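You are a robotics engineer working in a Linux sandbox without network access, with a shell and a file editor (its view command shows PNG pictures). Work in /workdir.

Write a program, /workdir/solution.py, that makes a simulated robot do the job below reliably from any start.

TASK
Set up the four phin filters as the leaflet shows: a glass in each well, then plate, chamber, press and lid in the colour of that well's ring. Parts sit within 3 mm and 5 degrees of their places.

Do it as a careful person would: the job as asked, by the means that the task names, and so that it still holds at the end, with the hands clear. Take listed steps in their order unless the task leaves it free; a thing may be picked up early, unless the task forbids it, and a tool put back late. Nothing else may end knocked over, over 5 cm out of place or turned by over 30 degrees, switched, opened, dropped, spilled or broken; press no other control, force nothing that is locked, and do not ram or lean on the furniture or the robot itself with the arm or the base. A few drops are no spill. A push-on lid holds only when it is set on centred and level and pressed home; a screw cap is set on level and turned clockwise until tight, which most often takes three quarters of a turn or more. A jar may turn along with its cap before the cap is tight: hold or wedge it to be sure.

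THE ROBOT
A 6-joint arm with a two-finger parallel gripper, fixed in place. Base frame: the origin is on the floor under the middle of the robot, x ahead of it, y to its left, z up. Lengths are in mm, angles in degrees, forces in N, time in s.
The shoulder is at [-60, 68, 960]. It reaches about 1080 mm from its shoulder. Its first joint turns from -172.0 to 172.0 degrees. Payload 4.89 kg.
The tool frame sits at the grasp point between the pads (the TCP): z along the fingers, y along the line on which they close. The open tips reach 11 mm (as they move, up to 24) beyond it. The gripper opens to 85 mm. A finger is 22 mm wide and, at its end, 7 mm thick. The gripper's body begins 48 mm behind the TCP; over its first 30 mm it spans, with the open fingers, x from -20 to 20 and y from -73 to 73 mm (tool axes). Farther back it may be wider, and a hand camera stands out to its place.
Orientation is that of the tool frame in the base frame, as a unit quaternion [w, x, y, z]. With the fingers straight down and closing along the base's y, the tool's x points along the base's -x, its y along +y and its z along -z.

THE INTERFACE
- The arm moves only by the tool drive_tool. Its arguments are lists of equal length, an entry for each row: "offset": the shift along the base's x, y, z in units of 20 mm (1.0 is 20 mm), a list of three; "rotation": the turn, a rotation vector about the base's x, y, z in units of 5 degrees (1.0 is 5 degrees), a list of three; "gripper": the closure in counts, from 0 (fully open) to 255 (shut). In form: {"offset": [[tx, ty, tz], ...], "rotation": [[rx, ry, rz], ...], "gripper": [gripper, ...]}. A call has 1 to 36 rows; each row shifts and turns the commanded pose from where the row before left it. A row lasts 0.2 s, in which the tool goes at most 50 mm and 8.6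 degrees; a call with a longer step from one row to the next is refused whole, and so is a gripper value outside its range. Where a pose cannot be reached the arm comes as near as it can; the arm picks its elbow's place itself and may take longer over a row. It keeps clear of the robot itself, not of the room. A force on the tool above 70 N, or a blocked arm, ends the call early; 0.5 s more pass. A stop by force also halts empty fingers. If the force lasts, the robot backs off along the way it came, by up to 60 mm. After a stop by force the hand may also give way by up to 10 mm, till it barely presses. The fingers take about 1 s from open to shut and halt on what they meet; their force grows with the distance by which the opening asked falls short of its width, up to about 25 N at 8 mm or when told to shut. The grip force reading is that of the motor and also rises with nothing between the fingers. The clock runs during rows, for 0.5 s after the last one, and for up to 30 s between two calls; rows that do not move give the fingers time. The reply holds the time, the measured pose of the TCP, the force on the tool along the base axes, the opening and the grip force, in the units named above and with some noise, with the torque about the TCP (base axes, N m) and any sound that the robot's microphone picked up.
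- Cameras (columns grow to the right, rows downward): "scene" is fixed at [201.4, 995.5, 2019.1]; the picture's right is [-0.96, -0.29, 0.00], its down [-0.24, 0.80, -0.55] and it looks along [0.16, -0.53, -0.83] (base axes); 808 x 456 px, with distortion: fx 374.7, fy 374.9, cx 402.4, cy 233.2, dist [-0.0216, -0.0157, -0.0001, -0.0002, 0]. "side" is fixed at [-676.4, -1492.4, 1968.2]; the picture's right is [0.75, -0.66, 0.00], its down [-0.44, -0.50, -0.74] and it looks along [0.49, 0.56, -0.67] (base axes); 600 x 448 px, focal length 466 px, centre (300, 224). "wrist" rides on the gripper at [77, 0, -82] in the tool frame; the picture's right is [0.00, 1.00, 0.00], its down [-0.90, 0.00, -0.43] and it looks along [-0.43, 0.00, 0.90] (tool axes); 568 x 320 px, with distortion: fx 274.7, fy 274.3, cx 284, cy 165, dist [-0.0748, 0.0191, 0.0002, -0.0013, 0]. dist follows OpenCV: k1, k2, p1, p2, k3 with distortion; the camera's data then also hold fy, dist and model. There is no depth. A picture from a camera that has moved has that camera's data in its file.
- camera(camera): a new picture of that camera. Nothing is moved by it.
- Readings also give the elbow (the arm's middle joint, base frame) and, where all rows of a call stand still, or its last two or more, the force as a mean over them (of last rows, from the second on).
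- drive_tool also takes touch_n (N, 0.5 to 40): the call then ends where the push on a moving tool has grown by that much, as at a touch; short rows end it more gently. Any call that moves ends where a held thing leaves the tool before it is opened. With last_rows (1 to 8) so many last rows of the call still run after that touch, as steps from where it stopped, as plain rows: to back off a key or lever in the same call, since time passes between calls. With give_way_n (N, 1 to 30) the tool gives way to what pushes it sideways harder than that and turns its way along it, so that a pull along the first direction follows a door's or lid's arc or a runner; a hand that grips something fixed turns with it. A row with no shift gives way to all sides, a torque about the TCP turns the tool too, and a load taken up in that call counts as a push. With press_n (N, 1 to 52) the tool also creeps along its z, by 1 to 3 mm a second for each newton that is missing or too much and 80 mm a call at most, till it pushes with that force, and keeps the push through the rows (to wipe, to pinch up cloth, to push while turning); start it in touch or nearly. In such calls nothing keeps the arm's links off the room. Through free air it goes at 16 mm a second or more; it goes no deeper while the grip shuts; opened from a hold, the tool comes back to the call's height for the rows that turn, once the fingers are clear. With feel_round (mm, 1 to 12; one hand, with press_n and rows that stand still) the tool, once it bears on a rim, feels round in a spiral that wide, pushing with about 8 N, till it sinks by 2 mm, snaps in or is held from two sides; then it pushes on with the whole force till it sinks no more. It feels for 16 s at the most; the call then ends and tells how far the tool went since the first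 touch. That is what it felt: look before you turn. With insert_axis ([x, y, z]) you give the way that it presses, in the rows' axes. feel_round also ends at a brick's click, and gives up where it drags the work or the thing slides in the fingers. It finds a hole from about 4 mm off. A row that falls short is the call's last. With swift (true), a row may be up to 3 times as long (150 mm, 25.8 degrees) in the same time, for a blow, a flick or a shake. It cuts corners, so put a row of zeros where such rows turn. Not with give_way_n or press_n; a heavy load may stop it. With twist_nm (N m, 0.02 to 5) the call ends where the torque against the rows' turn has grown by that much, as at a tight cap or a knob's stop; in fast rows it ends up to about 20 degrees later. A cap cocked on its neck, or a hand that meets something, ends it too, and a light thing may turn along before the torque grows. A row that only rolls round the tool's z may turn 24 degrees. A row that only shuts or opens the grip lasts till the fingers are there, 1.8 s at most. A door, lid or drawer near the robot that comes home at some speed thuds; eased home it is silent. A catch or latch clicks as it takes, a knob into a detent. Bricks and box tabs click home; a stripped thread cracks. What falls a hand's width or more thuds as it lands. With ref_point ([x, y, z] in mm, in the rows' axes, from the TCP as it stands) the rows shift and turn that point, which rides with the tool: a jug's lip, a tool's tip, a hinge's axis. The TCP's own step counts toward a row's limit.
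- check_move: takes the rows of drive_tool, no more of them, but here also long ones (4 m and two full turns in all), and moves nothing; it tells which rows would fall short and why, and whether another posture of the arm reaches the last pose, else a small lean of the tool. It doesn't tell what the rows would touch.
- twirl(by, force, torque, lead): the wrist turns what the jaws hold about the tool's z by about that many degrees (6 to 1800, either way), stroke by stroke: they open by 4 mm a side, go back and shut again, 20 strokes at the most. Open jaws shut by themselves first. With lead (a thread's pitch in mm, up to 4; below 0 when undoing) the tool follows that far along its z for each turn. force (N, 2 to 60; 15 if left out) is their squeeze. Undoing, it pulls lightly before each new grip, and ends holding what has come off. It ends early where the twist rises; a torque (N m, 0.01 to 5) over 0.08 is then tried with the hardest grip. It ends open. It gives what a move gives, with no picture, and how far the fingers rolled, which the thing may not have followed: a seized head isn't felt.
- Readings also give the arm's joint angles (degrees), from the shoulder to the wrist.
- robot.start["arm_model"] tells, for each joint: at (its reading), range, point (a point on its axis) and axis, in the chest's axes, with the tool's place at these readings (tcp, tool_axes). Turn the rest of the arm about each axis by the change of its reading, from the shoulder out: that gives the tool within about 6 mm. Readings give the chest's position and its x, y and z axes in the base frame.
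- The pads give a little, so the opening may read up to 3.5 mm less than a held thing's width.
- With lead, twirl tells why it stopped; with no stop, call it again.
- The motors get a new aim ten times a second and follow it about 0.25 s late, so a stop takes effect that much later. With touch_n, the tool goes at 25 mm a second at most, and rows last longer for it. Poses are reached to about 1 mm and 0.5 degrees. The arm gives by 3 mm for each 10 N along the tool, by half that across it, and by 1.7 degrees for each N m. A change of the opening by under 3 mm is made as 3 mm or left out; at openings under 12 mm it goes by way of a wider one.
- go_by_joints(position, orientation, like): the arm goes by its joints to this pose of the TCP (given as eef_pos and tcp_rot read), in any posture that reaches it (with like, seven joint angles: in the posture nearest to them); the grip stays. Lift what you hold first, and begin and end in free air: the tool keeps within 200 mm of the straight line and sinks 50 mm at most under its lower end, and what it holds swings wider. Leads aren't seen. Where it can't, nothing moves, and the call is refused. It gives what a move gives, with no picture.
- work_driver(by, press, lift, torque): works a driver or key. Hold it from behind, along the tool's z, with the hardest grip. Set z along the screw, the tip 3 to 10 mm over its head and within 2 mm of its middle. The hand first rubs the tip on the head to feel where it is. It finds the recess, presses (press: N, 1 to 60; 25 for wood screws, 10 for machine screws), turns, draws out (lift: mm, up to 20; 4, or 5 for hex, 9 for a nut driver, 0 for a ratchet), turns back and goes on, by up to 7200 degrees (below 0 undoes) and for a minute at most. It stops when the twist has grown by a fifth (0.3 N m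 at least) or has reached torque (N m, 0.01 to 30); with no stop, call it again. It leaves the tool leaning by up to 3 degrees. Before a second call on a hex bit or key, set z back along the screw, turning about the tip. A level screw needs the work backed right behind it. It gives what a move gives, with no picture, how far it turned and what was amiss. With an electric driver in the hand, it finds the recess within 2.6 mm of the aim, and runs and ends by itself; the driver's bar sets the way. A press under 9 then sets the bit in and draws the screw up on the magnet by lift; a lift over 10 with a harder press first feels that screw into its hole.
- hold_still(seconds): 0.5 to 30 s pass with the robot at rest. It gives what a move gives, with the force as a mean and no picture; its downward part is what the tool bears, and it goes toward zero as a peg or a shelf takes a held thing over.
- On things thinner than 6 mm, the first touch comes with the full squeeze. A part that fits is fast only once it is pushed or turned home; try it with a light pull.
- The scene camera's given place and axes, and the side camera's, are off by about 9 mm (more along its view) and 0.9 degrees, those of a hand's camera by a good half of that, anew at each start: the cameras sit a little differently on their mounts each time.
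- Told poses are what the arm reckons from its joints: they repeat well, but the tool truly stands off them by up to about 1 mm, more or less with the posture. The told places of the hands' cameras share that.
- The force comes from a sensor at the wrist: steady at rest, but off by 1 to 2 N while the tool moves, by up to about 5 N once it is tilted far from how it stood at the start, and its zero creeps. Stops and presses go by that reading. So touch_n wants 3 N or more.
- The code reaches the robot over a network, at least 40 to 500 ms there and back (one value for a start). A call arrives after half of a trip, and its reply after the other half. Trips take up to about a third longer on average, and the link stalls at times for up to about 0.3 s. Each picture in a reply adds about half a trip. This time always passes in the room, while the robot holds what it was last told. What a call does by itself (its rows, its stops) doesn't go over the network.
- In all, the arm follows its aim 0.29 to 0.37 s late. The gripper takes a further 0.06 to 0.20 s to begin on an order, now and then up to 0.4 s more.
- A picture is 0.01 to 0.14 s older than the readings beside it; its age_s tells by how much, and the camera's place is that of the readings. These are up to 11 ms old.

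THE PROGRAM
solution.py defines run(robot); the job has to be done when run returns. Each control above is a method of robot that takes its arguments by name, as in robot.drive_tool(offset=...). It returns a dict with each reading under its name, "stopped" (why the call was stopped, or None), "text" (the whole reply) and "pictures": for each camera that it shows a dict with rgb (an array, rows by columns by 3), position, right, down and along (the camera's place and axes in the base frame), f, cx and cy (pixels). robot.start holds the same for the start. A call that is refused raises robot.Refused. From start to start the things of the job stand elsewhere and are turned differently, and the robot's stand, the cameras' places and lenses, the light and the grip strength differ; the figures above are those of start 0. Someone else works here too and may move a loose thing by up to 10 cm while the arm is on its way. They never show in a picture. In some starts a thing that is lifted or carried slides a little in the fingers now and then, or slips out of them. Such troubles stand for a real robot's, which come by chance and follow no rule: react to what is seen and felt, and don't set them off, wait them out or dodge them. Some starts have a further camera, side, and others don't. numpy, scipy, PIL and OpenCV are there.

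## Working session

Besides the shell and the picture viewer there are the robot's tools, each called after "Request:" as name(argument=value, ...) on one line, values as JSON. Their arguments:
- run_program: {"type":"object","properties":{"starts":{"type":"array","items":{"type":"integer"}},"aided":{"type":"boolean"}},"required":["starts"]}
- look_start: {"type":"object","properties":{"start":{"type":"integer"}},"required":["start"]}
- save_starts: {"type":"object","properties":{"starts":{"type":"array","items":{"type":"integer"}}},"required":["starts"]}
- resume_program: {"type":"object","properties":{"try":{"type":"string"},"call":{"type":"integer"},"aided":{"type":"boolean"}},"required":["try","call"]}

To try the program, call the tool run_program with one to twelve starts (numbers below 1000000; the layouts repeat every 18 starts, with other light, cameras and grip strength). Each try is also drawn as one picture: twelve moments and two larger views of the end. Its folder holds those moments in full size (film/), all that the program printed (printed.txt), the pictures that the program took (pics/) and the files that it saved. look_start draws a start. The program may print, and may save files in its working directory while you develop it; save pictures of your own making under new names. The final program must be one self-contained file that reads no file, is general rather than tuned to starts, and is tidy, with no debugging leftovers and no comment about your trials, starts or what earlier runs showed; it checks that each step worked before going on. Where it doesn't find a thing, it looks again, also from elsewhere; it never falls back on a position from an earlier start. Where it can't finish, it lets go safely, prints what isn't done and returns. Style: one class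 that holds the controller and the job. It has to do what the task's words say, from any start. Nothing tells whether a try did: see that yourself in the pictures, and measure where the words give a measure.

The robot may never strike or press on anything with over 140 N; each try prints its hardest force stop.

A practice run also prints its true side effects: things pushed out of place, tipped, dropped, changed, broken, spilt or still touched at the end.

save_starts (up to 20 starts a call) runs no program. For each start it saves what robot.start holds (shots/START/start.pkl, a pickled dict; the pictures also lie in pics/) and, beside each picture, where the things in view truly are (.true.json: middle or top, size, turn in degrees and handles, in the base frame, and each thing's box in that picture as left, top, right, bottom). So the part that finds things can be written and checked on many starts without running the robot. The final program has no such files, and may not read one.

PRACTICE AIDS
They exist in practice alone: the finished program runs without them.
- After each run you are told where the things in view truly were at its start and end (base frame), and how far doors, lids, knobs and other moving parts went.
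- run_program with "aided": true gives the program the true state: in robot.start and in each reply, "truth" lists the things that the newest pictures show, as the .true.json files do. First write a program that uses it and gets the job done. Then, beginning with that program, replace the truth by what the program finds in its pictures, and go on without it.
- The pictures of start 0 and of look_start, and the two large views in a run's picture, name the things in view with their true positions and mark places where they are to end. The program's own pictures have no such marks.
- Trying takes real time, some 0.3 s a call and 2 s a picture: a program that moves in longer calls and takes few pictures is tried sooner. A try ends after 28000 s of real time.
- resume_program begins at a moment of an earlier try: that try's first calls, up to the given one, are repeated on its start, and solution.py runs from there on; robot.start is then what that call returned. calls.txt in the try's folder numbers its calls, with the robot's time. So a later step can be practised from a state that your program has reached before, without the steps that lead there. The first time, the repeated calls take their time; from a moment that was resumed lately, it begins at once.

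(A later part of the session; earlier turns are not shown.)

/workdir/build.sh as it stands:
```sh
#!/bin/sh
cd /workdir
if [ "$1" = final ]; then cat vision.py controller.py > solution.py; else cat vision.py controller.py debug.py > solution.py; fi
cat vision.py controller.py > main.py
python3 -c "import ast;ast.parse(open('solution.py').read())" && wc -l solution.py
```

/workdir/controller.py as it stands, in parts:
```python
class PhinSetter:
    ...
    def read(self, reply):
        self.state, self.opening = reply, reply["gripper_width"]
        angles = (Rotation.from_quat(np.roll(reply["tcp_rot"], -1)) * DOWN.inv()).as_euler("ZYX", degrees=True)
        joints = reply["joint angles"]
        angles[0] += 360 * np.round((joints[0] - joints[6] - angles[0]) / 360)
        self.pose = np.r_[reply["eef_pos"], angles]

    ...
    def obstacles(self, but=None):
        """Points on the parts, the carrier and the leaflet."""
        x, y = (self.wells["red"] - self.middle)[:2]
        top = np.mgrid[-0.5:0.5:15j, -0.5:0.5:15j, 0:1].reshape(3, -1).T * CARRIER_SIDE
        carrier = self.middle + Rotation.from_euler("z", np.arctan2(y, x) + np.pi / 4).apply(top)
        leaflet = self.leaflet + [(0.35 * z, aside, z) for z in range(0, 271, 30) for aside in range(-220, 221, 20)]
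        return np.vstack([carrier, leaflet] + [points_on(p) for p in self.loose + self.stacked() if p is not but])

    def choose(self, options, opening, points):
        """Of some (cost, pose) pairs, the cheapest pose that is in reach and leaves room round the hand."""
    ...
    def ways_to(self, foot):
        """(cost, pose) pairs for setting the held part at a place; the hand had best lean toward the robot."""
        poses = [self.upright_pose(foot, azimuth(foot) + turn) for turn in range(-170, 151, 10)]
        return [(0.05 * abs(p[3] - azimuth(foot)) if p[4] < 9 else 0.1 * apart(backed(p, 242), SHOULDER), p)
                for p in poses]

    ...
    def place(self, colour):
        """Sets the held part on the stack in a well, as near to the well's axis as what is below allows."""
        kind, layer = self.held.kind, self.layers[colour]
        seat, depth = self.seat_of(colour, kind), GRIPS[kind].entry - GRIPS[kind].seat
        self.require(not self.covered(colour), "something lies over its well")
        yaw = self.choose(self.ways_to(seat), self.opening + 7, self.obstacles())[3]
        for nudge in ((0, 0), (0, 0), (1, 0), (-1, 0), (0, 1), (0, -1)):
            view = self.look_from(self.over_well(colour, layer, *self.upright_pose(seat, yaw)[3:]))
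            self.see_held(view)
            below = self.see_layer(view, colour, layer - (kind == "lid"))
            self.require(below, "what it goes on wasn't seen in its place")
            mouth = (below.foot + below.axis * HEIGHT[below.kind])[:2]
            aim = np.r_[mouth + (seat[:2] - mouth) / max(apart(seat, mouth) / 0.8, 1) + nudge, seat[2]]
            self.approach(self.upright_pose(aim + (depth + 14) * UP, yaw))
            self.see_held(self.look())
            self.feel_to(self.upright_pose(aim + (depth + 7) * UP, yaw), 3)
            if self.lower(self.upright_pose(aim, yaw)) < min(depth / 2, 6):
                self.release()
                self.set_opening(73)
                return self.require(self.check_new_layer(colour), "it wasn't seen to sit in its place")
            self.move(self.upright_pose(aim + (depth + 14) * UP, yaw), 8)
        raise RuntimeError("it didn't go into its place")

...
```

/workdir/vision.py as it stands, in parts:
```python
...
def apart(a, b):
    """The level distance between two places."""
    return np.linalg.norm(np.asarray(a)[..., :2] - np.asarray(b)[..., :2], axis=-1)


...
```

```bash
cd /workdir && python3 - <<'EOF'
c=open('controller.py').read()
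c=c.replace('''        yaw = self.choose(self.ways_to(seat), self.opening + 7, self.obstacles())[3]
''','''        points = self.obstacles()
        yaw = self.choose(self.ways_to(seat), self.opening + 7, points[apart(points, seat) > 45])[3]
''')
open('controller.py','w').write(c)
EOF
./build.sh; head -125 runs/012_start6/log.txt | cut -c1-190
```

```text
1295 solution.py
  57.2 p8 cal [ 74.9   2.  -79.9] {'red': array([577.8, 353.5, 756.4]), 'gold': array([565.3, 456.7, 756.4]), 'green': array([668.6, 469.2, 756.4]), 'blue': array([681. , 365.9, 756.4])}
  61.1 p9 scan 1.6s 7 gr-pr(589,802)0.75 bl-pl(516,652)0.73 go-pl(663,652)0.71 gr-pl(516,752)0.71 re-pl(663,753)0.70 re-pr(589,602)0.68 go-pr(589,731)0.58
  66.9 p10 scan 1.6s 10 re-li(440,801)0.88 re-pr(589,602)0.86 gr-li(441,603)0.86 gr-pl(516,753)0.81 bl-pr(441,702)0.79 gr-pr(589,802)0.76 go-pr(589,730)0.75 go-pl(662,652)0.73 bl-pl(516,652)
  71.9 p11 scan 2.1s 10 gr-li(441,603)0.88 re-li(441,801)0.88 re-pr(589,602)0.86 gr-pl(516,753)0.81 go-pr(589,730)0.80 bl-pr(441,702)0.79 gr-pr(589,802)0.76 go-pl(662,652)0.75 bl-pl(516,652)
  80.5 p12 scan 1.8s 14 go-ch(584,174)0.95 -gl(585,75)0.74 bl-ch(511,26)0.70 re-ch(510,125)0.58
  86.5 p13 scan 1.7s 18 go-ch(584,173)0.95 -gl(585,75)0.93 -gl(657,223)0.82 -gl(658,125)0.77 -gl(658,27)0.74 bl-ch(511,26)0.70 gr-ch(509,222)0.69 re-ch(510,124)0.63
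  92.2 p14 scan 1.6s 20 bl-li(436,173)0.96 go-ch(584,174)0.95 re-ch(510,125)0.95 go-li(436,75)0.94 -gl(584,76)0.93 bl-ch(511,27)0.89 gr-ch(509,223)0.87 -gl(659,126)0.77
  92.2 p14 == prepare () True [0, 0, 0, 0]
  99.8 p15 scan 1.5s 20 -gl(658,224)0.82 -gl(659,125)0.77
 116.6 p16 at -gl(658,224)0.82 [ 9.5 -0.   0. ] d [-0.2  0.1  0.2] sc 0.68 w 56.0 gap 13
 121.5 p17 held None glass [ 0.9  0.  62.3] tilt [-0.1  0. ] sc 0.68 0.69 0.69 w 56.0 moved 0.1 0.2 true [-0.1 -1.5 -0.1]
 121.5 p17 layer gold ring ok d [-0.   0.1 -0. ] lean 0.7 sc 0.99 sh 1.00 
 129.2 p18 held None glass [ 0.7 -0.  62.3] tilt [0.1 0.1] sc 0.73 0.74 0.74 w 56.0 moved 0.2 0.2 true [ 0.  -1.4 -0.3]
 134.8 p18 lower miss -0.4 side [-0.2 -0.3] at [566.  457.2 805.   42.1   0.1   0.1] w 56.0
 144.2 p19 layer gold glass ok d [-0.4 -0.6 -1.6] lean 0.7 sc 0.85 sh 1.00 true [ 0.  -1.1  1.4]
 144.2 p19 == install ('gold',) True [0, 1, 0, 0]
 151.3 p20 scan 1.6s 19 go-ch(584,174)0.95 -gl(658,125)0.78 -gl(659,27)0.74
 168.2 p21 at -gl(658,125)0.78 [18.2 -0.   0. ] d [0.  0.3 0.1] sc 0.73 w 56.0 gap 12
 173.9 p22 held None glass [-0.5  0.5 62.1] tilt [ 0.1 -0.3] sc 0.59 0.61 0.61 w 56.0 moved 0.6 0.4 true [-0.1 -1.7  0.2]
 173.9 p22 layer green ring ok d [-0.  -0.  -0.3] lean 0.6 sc 0.99 sh 1.00 
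 182.8 p23 held None glass [-0.5  0.7 62.1] tilt [ 0.2 -0.5] sc 0.70 0.72 0.72 w 56.0 moved 0.3 0.2 true [ 0.5 -1.5  0.1]
 188.4 p23 lower miss -0.3 side [-0.  -0.3] at [668.5 468.8 804.8  37.6   0.2  -0.5] w 56.0
 197.8 p24 layer green glass ok d [-0.9 -0.4 -0.6] lean 0.9 sc 0.89 sh 1.00 true [ 0.2 -1.9  0.3]
 197.8 p24 == install ('green',) True [0, 1, 1, 0]
 205.3 p25 scan 1.9s 18 go-ch(584,174)0.95 re-ch(510,125)0.95 -gl(585,76)0.93 bl-ch(511,26)0.89 gr-ch(509,224)0.87
 222.5 p26 at -gl(585,76)0.93 [1.7 0.  0. ] d [-0.2 -0.1  0.1] sc 0.74 w 55.2 gap 20
 228.1 p27 held None glass [-0.3  0.3 62.8] tilt [-0.1 -0.1] sc 0.65 0.65 0.65 w 55.2 moved 0.3 0.1 
 228.1 p27 layer blue ring ok d [-0.1 -0.1 -0.1] lean 0.8 sc 0.99 sh 1.00 
 236.2 p28 held None glass [-0.5  0.5 62.7] tilt [ 0.  -0.3] sc 0.69 0.70 0.70 w 55.2 moved 0.3 0.2 
 241.7 p28 lower miss -0.6 side [ 0.3 -0.2] at [680.7 365.5 805.5  30.5   0.   -0.3] w 55.2
 250.8 p29 layer blue glass ok d [-0.  -0.2 -0.4] lean 0.9 sc 0.90 sh 1.00 
 250.8 p29 == install ('blue',) True [0, 1, 1, 1]
 257.9 p30 scan 1.5s 17 go-ch(583,174)0.95 -gl(659,27)0.74
 274.7 p31 at -gl(659,27)0.74 [-2.6  0.   0. ] d [ 0.2 -0.   0.2] sc 0.74 w 56.3 gap 72
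 280.2 p32 held None glass [ 0.1 -0.  63. ] tilt [0.1 0.1] sc 0.61 0.62 0.62 w 56.3 moved 0.1 0.2 true [ 0.1 -1.7 -0.1]
 280.2 p32 layer red ring ok d [-0.1  0.1 -0.8] lean 0.5 sc 0.97 sh 1.00 
 288.8 p33 held None glass [ 0.1  0.  63. ] tilt [0.1 0.1] sc 0.78 0.78 0.78 w 56.3 moved 0.1 0.1 true [-0.  -0.9 -0.2]
 294.4 p33 lower miss -0.9 side [-0.4  0.2] at [578.  353.5 805.7  34.3   0.1   0.1] w 56.3
 303.4 p34 layer red glass ok d [-0.7 -0.2 -0.8] lean 0.5 sc 0.91 sh 1.00 true [-0.1 -1.3  0.6]
 303.4 p34 == install ('red',) True [1, 1, 1, 1]
 309.8 p35 scan 1.6s 16 gr-li(441,603)0.88 re-pr(589,601)0.86 gr-pl(516,753)0.81 go-pr(589,731)0.80 bl-pl(516,651)0.80 bl-pr(441,701)0.79
 326.7 p36 at bl-pl(516,651)0.80 [ 5.  0. -0.] d [0.3 0.3 0.4] sc 0.73 w 56.0 gap 17
 331.9 p37 held blue plate [ 0.   0.2 30.4] tilt [ 0.1 -0.3] sc 0.66 0.67 0.67 w 56.0 moved 0.2 0.4 true [-0.6 -1.   0.1]
 331.9 p37 layer blue glass ok d [ 0.2 -0.3 -0.5] lean 0.8 sc 0.91 sh 1.00 
 337.3 p38 held blue plate [ 0.1  0.2 30.3] tilt [ 0.1 -0.3] sc 0.66 0.67 0.67 w 56.0 moved 0.1 0.0 true [-0.3 -1.7 -0.1]
 342.5 p38 lower miss 0.1 side [-0.2  0.2] at [681.2 365.9 841.   30.5   0.1  -0.3] w 56.0
 351.3 p39 layer blue plate ok d [-0.5  0.1  0.4] lean 0.5 sc 0.66 sh 1.00 true [ 0.5 -1.  -1. ]
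 351.3 p39 == install ('blue',) True [1, 1, 1, 2]
 357.8 p40 scan 1.6s 15 re-pr(589,602)0.86 gr-pl(516,753)0.81 go-pr(588,731)0.80 gr-pr(589,802)0.76 go-pl(663,652)0.75
 374.7 p41 at go-pl(663,652)0.75 [ 2.8  0.  -0. ] d [ 0.1 -0.3  0.3] sc 0.65 w 54.9 gap 31
 378.9 p42 held gold plate [-0.1  0.1 30.6] tilt [0.1 0.2] sc 0.64 0.65 0.65 w 54.9 moved 0.1 0.2 true [ 0.5 -1.3 -0.5]
 378.9 p42 layer gold glass ok d [-0.4 -0.6 -1.5] lean 0.7 sc 0.86 sh 1.00 true [ 0.1 -1.1  1.2]
 384.2 p43 held gold plate [-0.2  0.  30.5] tilt [0.1 0.4] sc 0.65 0.66 0.66 w 54.9 moved 0.1 0.2 true [-0.1 -1.1 -0.2]
 389.4 p43 lower miss 0.1 side [-0.2  0.4] at [565.4 456.4 841.1  42.1   0.1   0.4] w 54.9
 398.3 p44 layer gold plate ok d [-0.3  0.2  0.8] lean 0.4 sc 0.77 sh 1.00 true [-0.1 -1.8 -1.4]
 398.3 p44 == install ('gold',) True [1, 2, 1, 2]
 407.1 p45 scan 1.5s 14 gr-pl(515,751)0.81 gr-pr(589,802)0.79 re-pl(663,752)0.70
 423.8 p46 at re-pl(663,752)0.70 [-161.3   13.     0. ] d [-0.4 -0.2  0.3] sc 0.59 w 55.2 gap 17
 430.1 p47 held red plate [-6.   0.  32.1] tilt [13.   0.1] sc 0.62 0.63 0.63 w 55.2 moved 0.3 0.3 true [ 0.5 -0.5  0.5]
 430.1 p47 layer red glass ok d [-0.4  0.5 -0.1] lean 0.9 sc 0.92 sh 1.00 true [-0.4 -2.  -0.1]
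 436.3 p48 held red plate [-5.8  0.  32. ] tilt [13.   0.2] sc 0.56 0.61 0.61 w 55.2 moved 0.2 0.0 true [ 0.4 -0.2  0.1]
 442.7 p48 lower miss -0.9 side [0.2 0.1] at [ 576.7  352.2  843.1 -125.7   13.1    0.2] w 55.2
 451.2 p49 layer red plate ok d [0.5 0.4 1. ] lean 1.4 sc 0.82 sh 1.00 true [-0.3 -0.9 -1.6]
 451.2 p49 == install ('red',) True [2, 2, 1, 2]
 460.7 p50 scan 1.0s 13 re-li(441,800)0.94 re-pr(590,601)0.86 gr-pl(517,752)0.81 bl-pr(441,701)0.79 gr-pr(590,802)0.79
 471.1 p51 at gr-pl(517,752)0.81 [-8.7  0.  -0. ] d [ 1.1 -4.9 -0. ] sc 0.15 w 72.8 gap 13
 471.1 p51 TROUBLE pick ('green',) RuntimeError("it wasn't between the fingers")
 471.1 p51 == install ('green',) False [2, 2, 1, 2]
 487.0 p53 layer green plate NO d [-3.7 -3.7 -1.1] lean 1.2 sc 0.40 sh 1.00 
 492.1 p54 layer green plate NO d [-3.4 -0.6 -0.4] lean 3.4 sc 0.35 sh 1.00 
 499.1 p55 layer green plate NO d [ 2.5 -5.6  1.1] lean 3.9 sc 0.38 sh 0.97 
 503.2 p56 layer red plate ok d [ 0.7  0.5 -0.7] lean 1.2 sc 0.69 sh 1.00 true [-0.5 -1.   0. ]
 507.0 p57 layer gold plate ok d [-0.1  0.2  1. ] lean 1.1 sc 0.76 sh 1.00 true [-0.2 -1.9 -1.6]
 510.9 p58 layer green glass ok d [-0.  -0.3 -0.5] lean 0.7 sc 0.88 sh 1.00 true [-0.6 -1.9  0.2]
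 514.8 p59 layer blue plate ok d [-0.1 -0.3  0.8] lean 0.4 sc 0.76 sh 1.00 true [ 0.1 -0.6 -1.5]
 514.8 p59 == recover ('green', 1) True [2, 2, 1, 2]
 522.2 p60 scan 1.1s 14 re-li(441,800)0.94 re-pr(590,602)0.86 go-pr(590,730)0.80 bl-pr(441,702)0.79 gr-pr(590,802)0.79 gr-pl(509,682)0.75
 528.4 p61 scan 1.6s 13 re-li(441,801)0.94 re-pr(590,601)0.86 go-pr(590,731)0.80 bl-pr(441,701)0.79 gr-pr(591,803)0.79 gr-pl(510,683)0.78
 545.5 p62 at gr-pl(510,683)0.78 [-6.6  0.  -0. ] d [-0.1 -0.1  0.8] sc 0.64 w 54.0 gap 12
 550.2 p63 held green plate [ 0.3 -0.1 30.6] tilt [0.5 0.1] sc 0.57 0.59 0.59 w 54.0 moved 0.1 0.7 
 550.2 p63 layer green glass ok d [-1.1 -0.4 -0.4] lean 1.0 sc 0.90 sh 1.00 true [ 0.4 -1.8  0.2]
 557.2 p64 held green plate [ 0.2 -0.  30.5] tilt [0.5 0.3] sc 0.56 0.58 0.59 w 54.0 moved 0.1 0.2 
 563.1 p64 lower miss -0.1 side [0.1 0. ] at [669.1 469.3 841.1  37.6   0.5   0.3] w 54.0
 571.8 p65 layer green plate ok d [-0.5 -0.2 -0.3] lean 1.7 sc 0.73 sh 1.00 
 571.8 p65 == install ('green',) True [2, 2, 2, 2]
 578.9 p66 scan 0.9s 12 bl-li(436,173)0.96 go-ch(584,174)0.95 re-ch(510,125)0.95 gr-ch(510,223)0.87
 595.5 p67 at gr-ch(510,223)0.87 [ 3.6  0.  -0. ] d [-0.2  0.2  0.4] sc 0.74 w 51.2 gap 16
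 601.0 p68 held green chamber [-0.1 -0.2 53.6] tilt [0.3 0.4] sc 0.71 0.86 0.86 w 51.2 moved 1.3 0.4 
 601.0 p68 layer green plate ok d [-0.4 -0.3  0.1] lean 1.7 sc 0.74 sh 1.00 
 606.4 p69 held green chamber [ 0.  -0.2 53.5] tilt [0.2 0.4] sc 0.79 0.80 0.80 w 51.2 moved 0.1 0.1 
 611.6 p69 lower miss -0.6 side [ 0.2 -0.3] at [668.9 469.2 873.3  37.6   0.2   0.4] w 51.2
 620.8 p70 layer green chamber ok d [-0.  -0.5 -0.1] lean 0.9 sc 0.83 sh 1.00 
 620.8 p70 == install ('green',) True [2, 2, 3, 2]
 627.8 p71 scan 0.9s 11 go-ch(584,174)0.95
 644.3 p72 at go-ch(584,174)0.95 [ 1.6 -0.   0. ] d [-0.1  0.2  0.1] sc 0.84 w 51.2 gap 47
 649.4 p73 held gold chamber [-0.1 -0.3 52.6] tilt [0.  0.5] sc 0.85 0.86 0.86 w 51.2 moved 0.4 0.5 true [ 0.4 -1.4 -0. ]
 649.4 p73 layer gold plate ok d [-0.1  0.2  0.9] lean 0.4 sc 0.77 sh 1.00 true [-0.2 -1.9 -1.5]
 656.8 p74 held gold chamber [-0.1 -0.3 52.6] tilt [-0.   0.5] sc 0.84 0.84 0.84 w 51.2 moved 0.0 0.1 true [ 0.4 -1.4 -0. ]
 662.1 p74 lower miss -0.3 side [0.2 0.5] at [565.3 456.5 872.3  42.1  -0.    0.5] w 50.7
 670.7 p75 layer gold chamber ok d [0.1 0.9 0.1] lean 0.1 sc 0.83 sh 1.00 true [-0.4 -1.6 -0.8]
 670.7 p75 == install ('gold',) True [2, 3, 3, 2]
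 678.0 p76 scan 1.1s 10 bl-li(435,174)0.96 re-ch(510,125)0.95 go-li(436,75)0.94 bl-ch(511,27)0.89
 695.1 p77 at re-ch(510,125)0.95 [4.5 0.  0. ] d [ 0.2  0.2 -0.1] sc 0.82 w 51.2 gap 20
 699.8 p78 held red chamber [ 0.   0.2 51.8] tilt [ 0.2 -0. ] sc 0.76 0.77 0.77 w 51.2 moved 0.4 0.2 true [-0.4 -1.1  0. ]
 699.8 p78 layer red plate ok d [ 0.4  0.9 -0.1] lean 2.0 sc 0.63 sh 1.00 true [-0.1 -1.3 -0.6]
 707.2 p79 held red chamber [ 0.1  0.2 51.7] tilt [ 0.2 -0.1] sc 0.77 0.78 0.78 w 51.2 moved 0.1 0.0 true [ 0.6 -1.2 -0.3]
 712.5 p79 lower miss -0.5 side [ 0.1 -0.1] at [578.1 353.5 871.4  34.3   0.2  -0.1] w 51.2
 721.6 p80 layer red chamber ok d [ 0.  -0.2  0.1] lean 0.2 sc 0.81 sh 1.00 true [ 0.2 -1.3 -0.8]
 721.6 p80 == install ('red',) True [3, 3, 3, 2]
 728.6 p81 scan 0.8s 9 bl-li(435,174)0.96 go-li(436,75)0.94 bl-ch(510,26)0.89
 744.7 p82 at bl-ch(510,26)0.89 [-3.3 -0.   0. ] d [ 0.2  0.1 -0. ] sc 0.85 w 51.5 gap 45
 750.4 p83 held blue chamber [-0.2  0.  53.3] tilt [0.3 0.1] sc 0.85 0.85 0.85 w 51.5 moved 0.2 0.1 true [-0.4 -1.5  0.4]
 750.4 p83 layer blue plate ok d [-0.4  0.   0.1] lean 0.5 sc 0.68 sh 1.00 true [ 0.4 -0.9 -0.8]
 758.0 p84 held blue chamber [-0.2  0.  53.2] tilt [0.3 0.1] sc 0.85 0.86 0.86 w 51.5 moved 0.1 0.0 true [ 0.3 -1.6  0.1]
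 763.2 p84 lower miss -0.2 side [-0.4  0.8] at [681.2 365.8 872.9  30.5   0.3   0.1] w 51.5
 772.2 p85 layer blue chamber ok d [-0.3  0.6 -0.4] lean 0.5 sc 0.81 sh 1.00 true [ 0.3 -1.5 -0.4]
 772.2 p85 == install ('blue',) True [3, 3, 3, 3]
 778.6 p86 scan 1.2s 8 re-pr(590,602)0.86 bl-pr(441,702)0.79
 798.2 p87 at re-pr(590,602)0.86 [-8.7 -0.  -0. ] d [ 0.1 -0.4 -0.1] sc 0.77 w 12.9 gap 18
 798.2 p87 TROUBLE choose ('red',) RuntimeError('there is no room for the hand')
 798.2 p87 == install ('red',) False [3, 3, 3, 3]
 815.3 p87 lower miss 0.2 side [0.2 0.2] at [589.7 601.8 793.8  38.7   0.4   0. ] w 12.9
 832.5 p89 layer red press NO d [ 3.2 -0.9 -0. ] lean 0.3 sc 0.29 sh 1.00 
 837.6 p90 layer red press NO d [-0.4  1.   0. ] lean 0.1 sc 0.44 sh 1.00 
 844.5 p91 layer red press NO d [ 2.6 -1.5 -0. ] lean 0.2 sc 0.31 sh 1.00 
```

Request:
run_program(starts=[0,3,12,14,16,17,18,15], aided=true)

```text
start 0: the program ran to its end; ended at 1011 s after 494 calls; force stops 0; side effects: none; picture: runs/013_start0/film.png
truly, at the start (base frame, mm): phin carrier middle [516.0, 514.0, 743.0], turned 100.0 degrees; phin glass middle [618.0, 327.0, 772.0], turned -88.0 degrees; red phin plate middle [610.0, 844.0, 743.0], turned -90.0 degrees; red phin chamber middle [474.0, 224.0, 761.0], turned -88.0 degrees; red phin press middle [536.0, 695.0, 755.0], turned -90.0 degrees; red phin lid middle [389.0, 893.0, 746.0], turned -90.0 degrees; phin glass middle [622.0, 229.0, 772.0], turned -88.0 degrees; gold phin plate middle [609.0, 744.0, 743.0], turned -90.0 degrees; gold phin chamber middle [546.0, 275.0, 761.0], turned -88.0 degrees; gold phin press middle [537.0, 795.0, 755.0], turned -90.0 degrees; gold phin lid middle [402.0, 172.0, 746.0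], turned -88.0 degrees; phin glass middle [625.0, 131.0, 772.0], turned -88.0 degrees; blue phin plate middle [463.0, 745.0, 743.0], turned -90.0 degrees; blue phin chamber middle [477.0, 126.0, 761.0], turned -88.0 degrees; blue phin press middle [389.0, 795.0, 755.0], turned -90.0 degrees; blue phin lid middle [398.0, 270.0, 746.0], turned -88.0 degrees
truly, at the end (base frame, mm): phin carrier middle [516.0, 514.0, 743.0], turned 100.0 degrees; phin glass middle [577.0, 472.0, 780.0], turned -76.0 degrees; red phin plate middle [474.0, 452.0, 819.0], turned -112.0 degrees; red phin chamber middle [473.0, 453.0, 846.0], turned -70.0 degrees; red phin press middle [474.0, 452.0, 843.0], turned -73.0 degrees; red phin lid middle [474.0, 452.0, 879.0], turned -113.0 degrees; phin glass middle [456.0, 557.0, 780.0], turned -63.0 degrees; gold phin plate middle [456.0, 556.0, 819.0], turned -84.0 degrees; gold phin chamber middle [456.0, 556.0, 846.0], turned -64.0 degrees; gold phin press middle [456.0, 555.0, 843.0], turned -96.0 degrees; gold phin lid middle [455.0, 555.0, 879.0], turned -63.0 degrees; phin glass middle [474.0, 453.0, 780.0], turned -50.0 degrees; blue phin plate middle [576.0, 472.0, 819.0], turned -108.0 degrees; blue phin chamber middle [576.0, 472.0, 846.0], turned -65.0 degrees; blue phin lid middle [576.0, 471.0, 879.0], turned -86.0 degrees; phin glass middle [558.0, 574.0, 780.0], turned -59.0 degrees
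layers [5, 5, 5, 5] sim 1011 real 528 pics 121

start 3: the program ran to its end; ended at 1237 s after 519 calls; force stops 0; side effects: none; picture: runs/013_start3/film.png
truly, at the start (base frame, mm): phin carrier middle [531.0, 466.0, 743.0], turned -93.0 degrees; phin glass middle [618.0, 270.0, 772.0], turned -89.0 degrees; red phin plate middle [630.0, 786.0, 743.0], turned -96.0 degrees; red phin chamber middle [473.0, 169.0, 761.0], turned -89.0 degrees; red phin press middle [543.0, 643.0, 755.0], turned -96.0 degrees; red phin lid middle [415.0, 855.0, 746.0], turned -96.0 degrees; phin glass middle [621.0, 172.0, 772.0], turned -89.0 degrees; gold phin plate middle [620.0, 686.0, 743.0], turned -96.0 degrees; gold phin chamber middle [545.0, 219.0, 761.0], turned -89.0 degrees; gold phin press middle [552.0, 743.0, 755.0], turned -96.0 degrees; gold phin lid middle [400.0, 118.0, 746.0], turned -89.0 degrees; phin glass middle [623.0, 74.0, 772.0], turned -89.0 degrees; blue phin plate middle [475.0, 700.0, 743.0], turned -96.0 degrees; blue phin chamber middle [475.0, 71.0, 761.0], turned -89.0 degrees; blue phin press middle [405.0, 757.0, 755.0], turned -96.0 degrees; blue phin lid middle [397.0, 216.0, 746.0], turned -89.0 degrees
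truly, at the end (base frame, mm): phin carrier middle [531.0, 466.0, 743.0], turned -93.0 degrees; phin glass middle [482.0, 520.0, 780.0], turned -98.0 degrees; red phin plate middle [585.0, 514.0, 819.0], turned -131.0 degrees; red phin chamber middle [585.0, 515.0, 846.0], turned -65.0 degrees; red phin press middle [585.0, 515.0, 843.0], turned -71.0 degrees; red phin lid middle [585.0, 514.0, 879.0], turned -117.0 degrees; phin glass middle [586.0, 514.0, 780.0], turned -74.0 degrees; gold phin plate middle [581.0, 412.0, 819.0], turned -108.0 degrees; gold phin chamber middle [580.0, 411.0, 846.0], turned -70.0 degrees; gold phin press middle [580.0, 411.0, 843.0], turned -117.0 degrees; gold phin lid middle [580.0, 411.0, 879.0], turned -70.0 degrees; phin glass middle [580.0, 411.0, 780.0], turned -60.0 degrees; blue phin plate middle [482.0, 519.0, 819.0], turned -105.0 degrees; blue phin chamber middle [482.0, 520.0, 846.0], turned -52.0 degrees; blue phin press middle [481.0, 520.0, 843.0], turned -115.0 degrees; blue phin lid middle [481.0, 520.0, 879.0], turned -68.0 degrees
1177.0 p117 RESEAT red lid
layers [5, 5, 5, 5] sim 1237 real 612 pics 127

start 12: the program ran to its end; ended at 1077 s after 507 calls; force stops 0; side effects: none; picture: runs/013_start12/film.png
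truly, at the start (base frame, mm): phin carrier middle [603.0, 419.0, 743.0], turned -7.0 degrees; phin glass middle [719.0, 235.0, 772.0], turned -92.0 degrees; red phin plate middle [711.0, 752.0, 743.0], turned -88.0 degrees; red phin chamber middle [567.0, 143.0, 761.0], turned -92.0 degrees; red phin press middle [642.0, 600.0, 755.0], turned -88.0 degrees; red phin lid middle [488.0, 793.0, 746.0], turned -88.0 degrees; phin glass middle [715.0, 137.0, 772.0], turned -92.0 degrees; gold phin plate middle [714.0, 652.0, 743.0], turned -88.0 degrees; gold phin chamber middle [643.0, 189.0, 761.0], turned -92.0 degrees; gold phin press middle [639.0, 700.0, 755.0], turned -88.0 degrees; gold phin lid middle [492.0, 96.0, 746.0], turned -92.0 degrees; phin glass middle [712.0, 39.0, 772.0], turned -92.0 degrees; blue phin plate middle [568.0, 648.0, 743.0], turned -88.0 degrees; blue phin chamber middle [564.0, 45.0, 761.0], turned -92.0 degrees; blue phin press middle [491.0, 695.0, 755.0], turned -88.0 degrees; blue phin lid middle [495.0, 194.0, 746.0], turned -92.0 degrees
truly, at the end (base frame, mm): phin carrier middle [603.0, 419.0, 743.0], turned -7.0 degrees; phin glass middle [649.0, 360.0, 780.0], turned -82.0 degrees; red phin plate middle [557.0, 476.0, 819.0], turned -105.0 degrees; red phin chamber middle [558.0, 477.0, 846.0], turned -68.0 degrees; red phin press middle [557.0, 477.0, 843.0], turned -95.0 degrees; red phin lid middle [557.0, 476.0, 879.0], turned -104.0 degrees; phin glass middle [661.0, 465.0, 780.0], turned -84.0 degrees; gold phin plate middle [661.0, 464.0, 819.0], turned -74.0 degrees; gold phin chamber middle [661.0, 464.0, 846.0], turned -74.0 degrees; gold phin press middle [661.0, 464.0, 843.0], turned -100.0 degrees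; gold phin lid middle [660.0, 464.0, 879.0], turned -65.0 degrees; phin glass middle [545.0, 373.0, 780.0], turned -55.0 degrees; blue phin plate middle [545.0, 373.0, 819.0], turned -98.0 degrees; blue phin chamber middle [545.0, 374.0, 846.0], turned -65.0 degrees; blue phin press middle [545.0, 374.0, 843.0], turned -111.0 degrees; blue phin lid middle [545.0, 373.0, 879.0], turned -74.0 degrees
layers [5, 5, 5, 5] sim 1077 real 598 pics 126

start 14: the program ran to its end; ended at 1202 s after 516 calls; force stops 0; side effects: none; picture: runs/013_start14/film.png
truly, at the start (base frame, mm): phin carrier middle [589.0, 464.0, 743.0], turned -101.0 degrees; phin glass middle [667.0, 278.0, 772.0], turned -90.0 degrees; red phin plate middle [664.0, 798.0, 743.0], turned -93.0 degrees; red phin chamber middle [519.0, 180.0, 761.0], turned -90.0 degrees; red phin press middle [584.0, 652.0, 755.0], turned -93.0 degrees; red phin lid middle [445.0, 857.0, 746.0], turned -93.0 degrees; phin glass middle [667.0, 180.0, 772.0], turned -90.0 degrees; gold phin plate middle [659.0, 699.0, 743.0], turned -93.0 degrees; gold phin chamber middle [593.0, 229.0, 761.0], turned -90.0 degrees; gold phin press middle [588.0, 752.0, 755.0], turned -93.0 degrees; gold phin lid middle [445.0, 131.0, 746.0], turned -90.0 degrees; phin glass middle [667.0, 82.0, 772.0], turned -90.0 degrees; blue phin plate middle [513.0, 706.0, 743.0], turned -93.0 degrees; blue phin chamber middle [519.0, 82.0, 761.0], turned -90.0 degrees; blue phin press middle [441.0, 759.0, 755.0], turned -93.0 degrees; blue phin lid middle [445.0, 229.0, 746.0], turned -90.0 degrees
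truly, at the end (base frame, mm): phin carrier middle [589.0, 464.0, 743.0], turned -101.0 degrees; phin glass middle [548.0, 525.0, 780.0], turned -73.0 degrees; red phin plate middle [648.0, 506.0, 819.0], turned -102.0 degrees; red phin chamber middle [649.0, 506.0, 846.0], turned -69.0 degrees; red phin press middle [648.0, 505.0, 843.0], turned -83.0 degrees; red phin lid middle [649.0, 506.0, 879.0], turned -122.0 degrees; phin glass middle [649.0, 505.0, 780.0], turned -79.0 degrees; gold phin plate middle [630.0, 403.0, 819.0], turned -107.0 degrees; gold phin chamber middle [630.0, 403.0, 846.0], turned -74.0 degrees; gold phin press middle [630.0, 402.0, 843.0], turned -107.0 degrees; gold phin lid middle [630.0, 403.0, 879.0], turned -74.0 degrees; phin glass middle [630.0, 404.0, 780.0], turned -65.0 degrees; blue phin plate middle [547.0, 525.0, 819.0], turned -106.0 degrees; blue phin chamber middle [547.0, 525.0, 846.0], turned -53.0 degrees; blue phin press middle [547.0, 525.0, 843.0], turned -105.0 degrees; blue phin lid middle [547.0, 525.0, 879.0], turned -73.0 degrees
1143.3 p116 RESEAT red lid
layers [5, 5, 5, 5] sim 1202 real 608 pics 126

start 16: the program ran to its end; ended at 1121 s after 555 calls; force stops 0; side effects: none; picture: runs/013_start16/film.png
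truly, at the start (base frame, mm): phin carrier middle [632.0, 406.0, 743.0], turned -84.0 degrees; phin glass middle [650.0, 230.0, 772.0], turned -88.0 degrees; red phin plate middle [648.0, 748.0, 743.0], turned -87.0 degrees; red phin chamber middle [506.0, 127.0, 761.0], turned -88.0 degrees; red phin press middle [583.0, 595.0, 755.0], turned -87.0 degrees; red phin lid middle [425.0, 785.0, 746.0], turned -87.0 degrees; phin glass middle [654.0, 132.0, 772.0], turned -88.0 degrees; gold phin plate middle [653.0, 648.0, 743.0], turned -87.0 degrees; gold phin chamber middle [577.0, 157.0, 761.0], turned -16.0 degrees; gold phin press middle [578.0, 694.0, 755.0], turned -87.0 degrees; gold phin lid middle [433.0, 75.0, 746.0], turned -88.0 degrees; phin glass middle [657.0, 34.0, 772.0], turned -88.0 degrees; blue phin plate middle [507.0, 641.0, 743.0], turned -87.0 degrees; blue phin chamber middle [509.0, 29.0, 761.0], turned -88.0 degrees; blue phin press middle [430.0, 687.0, 755.0], turned -87.0 degrees; blue phin lid middle [430.0, 173.0, 746.0], turned -88.0 degrees
truly, at the end (base frame, mm): phin carrier middle [632.0, 406.0, 743.0], turned -84.0 degrees; phin glass middle [689.0, 359.0, 780.0], turned -98.0 degrees; red phin plate middle [679.0, 463.0, 819.0], turned -95.0 degrees; red phin chamber middle [679.0, 463.0, 846.0], turned -71.0 degrees; red phin press middle [680.0, 464.0, 843.0], turned -99.0 degrees; red phin lid middle [679.0, 463.0, 879.0], turned -125.0 degrees; phin glass middle [679.0, 464.0, 780.0], turned -82.0 degrees; gold phin plate middle [689.0, 359.0, 819.0], turned -107.0 degrees; gold phin chamber middle [689.0, 360.0, 846.0], turned -6.0 degrees; gold phin press middle [689.0, 359.0, 843.0], turned -107.0 degrees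; gold phin lid middle [688.0, 359.0, 879.0], turned -72.0 degrees; phin glass middle [576.0, 453.0, 780.0], turned -39.0 degrees; blue phin plate middle [575.0, 453.0, 819.0], turned -106.0 degrees; blue phin chamber middle [576.0, 453.0, 846.0], turned -47.0 degrees; blue phin press middle [575.0, 452.0, 843.0], turned -106.0 degrees; blue phin lid middle [575.0, 452.0, 879.0], turned -76.0 degrees
 133.2 p19 RESEAT blue glass
 445.1 p56 STOP stopped in row 8: the held thing left the tool; the commande [648.4 747.3 824.8  49.9 -10.1   0.2] w 34.4 F [-0.8, 0.5, 0.0]
 446.0 p56 TROUBLE move ('red',) RuntimeError('the part slipped out of the fingers')
layers [5, 5, 5, 5] sim 1121 real 627 pics 140

start 17: the program ran to its end; ended at 1199 s after 493 calls; force stops 0; side effects: none; picture: runs/013_start17/film.png
truly, at the start (base frame, mm): phin carrier middle [689.0, 434.0, 743.0], turned -92.0 degrees; phin glass middle [692.0, 237.0, 772.0], turned -87.0 degrees; red phin plate middle [711.0, 749.0, 743.0], turned -90.0 degrees; red phin chamber middle [549.0, 132.0, 761.0], turned -87.0 degrees; red phin press middle [637.0, 600.0, 755.0], turned -90.0 degrees; red phin lid middle [490.0, 799.0, 746.0], turned -90.0 degrees; phin glass middle [696.0, 139.0, 772.0], turned -87.0 degrees; gold phin plate middle [710.0, 649.0, 743.0], turned -90.0 degrees; gold phin chamber middle [620.0, 185.0, 761.0], turned -87.0 degrees; gold phin press middle [638.0, 700.0, 755.0], turned -90.0 degrees; gold phin lid middle [477.0, 80.0, 746.0], turned -87.0 degrees; phin glass middle [701.0, 41.0, 772.0], turned -87.0 degrees; blue phin plate middle [564.0, 650.0, 743.0], turned -90.0 degrees; blue phin chamber middle [553.0, 34.0, 761.0], turned -87.0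 degrees; blue phin press middle [490.0, 701.0, 755.0], turned -90.0 degrees; blue phin lid middle [472.0, 178.0, 746.0], turned -87.0 degrees
truly, at the end (base frame, mm): phin carrier middle [689.0, 434.0, 743.0], turned -92.0 degrees; phin glass middle [638.0, 487.0, 780.0], turned -88.0 degrees; red phin plate middle [742.0, 484.0, 819.0], turned -120.0 degrees; red phin chamber middle [742.0, 484.0, 846.0], turned -72.0 degrees; red phin press middle [742.0, 484.0, 843.0], turned -55.0 degrees; red phin lid middle [742.0, 484.0, 879.0], turned -116.0 degrees; phin glass middle [742.0, 485.0, 780.0], turned -82.0 degrees; gold phin plate middle [739.0, 380.0, 819.0], turned -103.0 degrees; gold phin chamber middle [739.0, 380.0, 846.0], turned -78.0 degrees; gold phin press middle [738.0, 380.0, 843.0], turned -110.0 degrees; gold phin lid middle [739.0, 379.0, 879.0], turned -69.0 degrees; phin glass middle [636.0, 383.0, 780.0], turned -54.0 degrees; blue phin plate middle [638.0, 487.0, 819.0], turned -99.0 degrees; blue phin chamber middle [638.0, 487.0, 846.0], turned -47.0 degrees; blue phin press middle [638.0, 487.0, 843.0], turned -110.0 degrees; blue phin lid middle [639.0, 487.0, 879.0], turned -65.0 degrees
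layers [5, 5, 5, 5] sim 1199 real 570 pics 120

start 18: the program ran to its end; ended at 1145 s after 524 calls; force stops 0; side effects: none; picture: runs/013_start18/film.png
truly, at the start (base frame, mm): phin carrier middle [516.0, 514.0, 743.0], turned 100.0 degrees; phin glass middle [618.0, 327.0, 772.0], turned -88.0 degrees; red phin plate middle [610.0, 844.0, 743.0], turned -90.0 degrees; red phin chamber middle [474.0, 224.0, 761.0], turned -88.0 degrees; red phin press middle [536.0, 695.0, 755.0], turned -90.0 degrees; red phin lid middle [389.0, 893.0, 746.0], turned -90.0 degrees; phin glass middle [622.0, 229.0, 772.0], turned -88.0 degrees; gold phin plate middle [609.0, 744.0, 743.0], turned -90.0 degrees; gold phin chamber middle [546.0, 275.0, 761.0], turned -88.0 degrees; gold phin press middle [537.0, 795.0, 755.0], turned -90.0 degrees; gold phin lid middle [402.0, 172.0, 746.0], turned -88.0 degrees; phin glass middle [625.0, 131.0, 772.0], turned -88.0 degrees; blue phin plate middle [463.0, 745.0, 743.0], turned -90.0 degrees; blue phin chamber middle [477.0, 126.0, 761.0], turned -88.0 degrees; blue phin press middle [389.0, 795.0, 755.0], turned -90.0 degrees; blue phin lid middle [398.0, 270.0, 746.0], turned -88.0 degrees
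truly, at the end (base frame, mm): phin carrier middle [516.0, 514.0, 743.0], turned 100.0 degrees; phin glass middle [576.0, 471.0, 780.0], turned -75.0 degrees; red phin plate middle [474.0, 454.0, 819.0], turned -106.0 degrees; red phin chamber middle [474.0, 453.0, 846.0], turned -75.0 degrees; red phin press middle [474.0, 453.0, 843.0], turned -73.0 degrees; red phin lid middle [474.0, 453.0, 879.0], turned -113.0 degrees; phin glass middle [456.0, 556.0, 780.0], turned -63.0 degrees; gold phin plate middle [456.0, 555.0, 819.0], turned -85.0 degrees; gold phin chamber middle [456.0, 556.0, 846.0], turned -63.0 degrees; gold phin press middle [455.0, 555.0, 843.0], turned -96.0 degrees; gold phin lid middle [455.0, 555.0, 879.0], turned -63.0 degrees; phin glass middle [475.0, 453.0, 780.0], turned -51.0 degrees; blue phin plate middle [576.0, 471.0, 819.0], turned -108.0 degrees; blue phin chamber middle [577.0, 471.0, 846.0], turned -65.0 degrees; blue phin press middle [576.0, 471.0, 843.0], turned -118.0 degrees; blue phin lid middle [576.0, 471.0, 879.0], turned -86.0 degrees
 962.5 p104 RESEAT green lid
layers [5, 5, 5, 5] sim 1145 real 623 pics 129

start 15: the program ran to its end; ended at 1007 s after 514 calls; force stops 0; side effects: none; picture: runs/013_start15/film.png
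truly, at the start (base frame, mm): phin carrier middle [618.0, 476.0, 743.0], turned -85.0 degrees; phin glass middle [657.0, 290.0, 772.0], turned -87.0 degrees; red phin plate middle [663.0, 800.0, 743.0], turned -90.0 degrees; red phin chamber middle [515.0, 185.0, 761.0], turned -87.0 degrees; red phin press middle [590.0, 650.0, 755.0], turned -90.0 degrees; red phin lid middle [442.0, 848.0, 746.0], turned -90.0 degrees; phin glass middle [663.0, 192.0, 772.0], turned -87.0 degrees; gold phin plate middle [663.0, 700.0, 743.0], turned -90.0 degrees; gold phin chamber middle [586.0, 237.0, 761.0], turned -87.0 degrees; gold phin press middle [590.0, 750.0, 755.0], turned -90.0 degrees; gold phin lid middle [443.0, 132.0, 746.0], turned -87.0 degrees; phin glass middle [668.0, 94.0, 772.0], turned -87.0 degrees; blue phin plate middle [517.0, 700.0, 743.0], turned -90.0 degrees; blue phin chamber middle [520.0, 87.0, 761.0], turned -87.0 degrees; blue phin press middle [442.0, 750.0, 755.0], turned -90.0 degrees; blue phin lid middle [438.0, 230.0, 746.0], turned -87.0 degrees
truly, at the end (base frame, mm): phin carrier middle [618.0, 476.0, 743.0], turned -85.0 degrees; phin glass middle [561.0, 523.0, 780.0], turned -80.0 degrees; red phin plate middle [664.0, 533.0, 819.0], turned -113.0 degrees; red phin chamber middle [664.0, 532.0, 846.0], turned -66.0 degrees; red phin press middle [663.0, 531.0, 843.0], turned -80.0 degrees; red phin lid middle [664.0, 532.0, 879.0], turned -119.0 degrees; phin glass middle [665.0, 533.0, 780.0], turned -75.0 degrees; gold phin plate middle [674.0, 429.0, 819.0], turned -110.0 degrees; gold phin chamber middle [674.0, 429.0, 846.0], turned -72.0 degrees; gold phin press middle [674.0, 428.0, 843.0], turned -104.0 degrees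; gold phin lid middle [675.0, 429.0, 879.0], turned -72.0 degrees; phin glass middle [571.0, 419.0, 780.0], turned -58.0 degrees; blue phin plate middle [560.0, 523.0, 819.0], turned -104.0 degrees; blue phin chamber middle [560.0, 524.0, 846.0], turned -53.0 degrees; blue phin press middle [560.0, 524.0, 843.0], turned -104.0 degrees; blue phin lid middle [560.0, 524.0, 879.0], turned -70.0 degrees
 292.6 p38 RESEAT gold plate
layers [5, 5, 5, 5] sim 1007 real 550 pics 125
```

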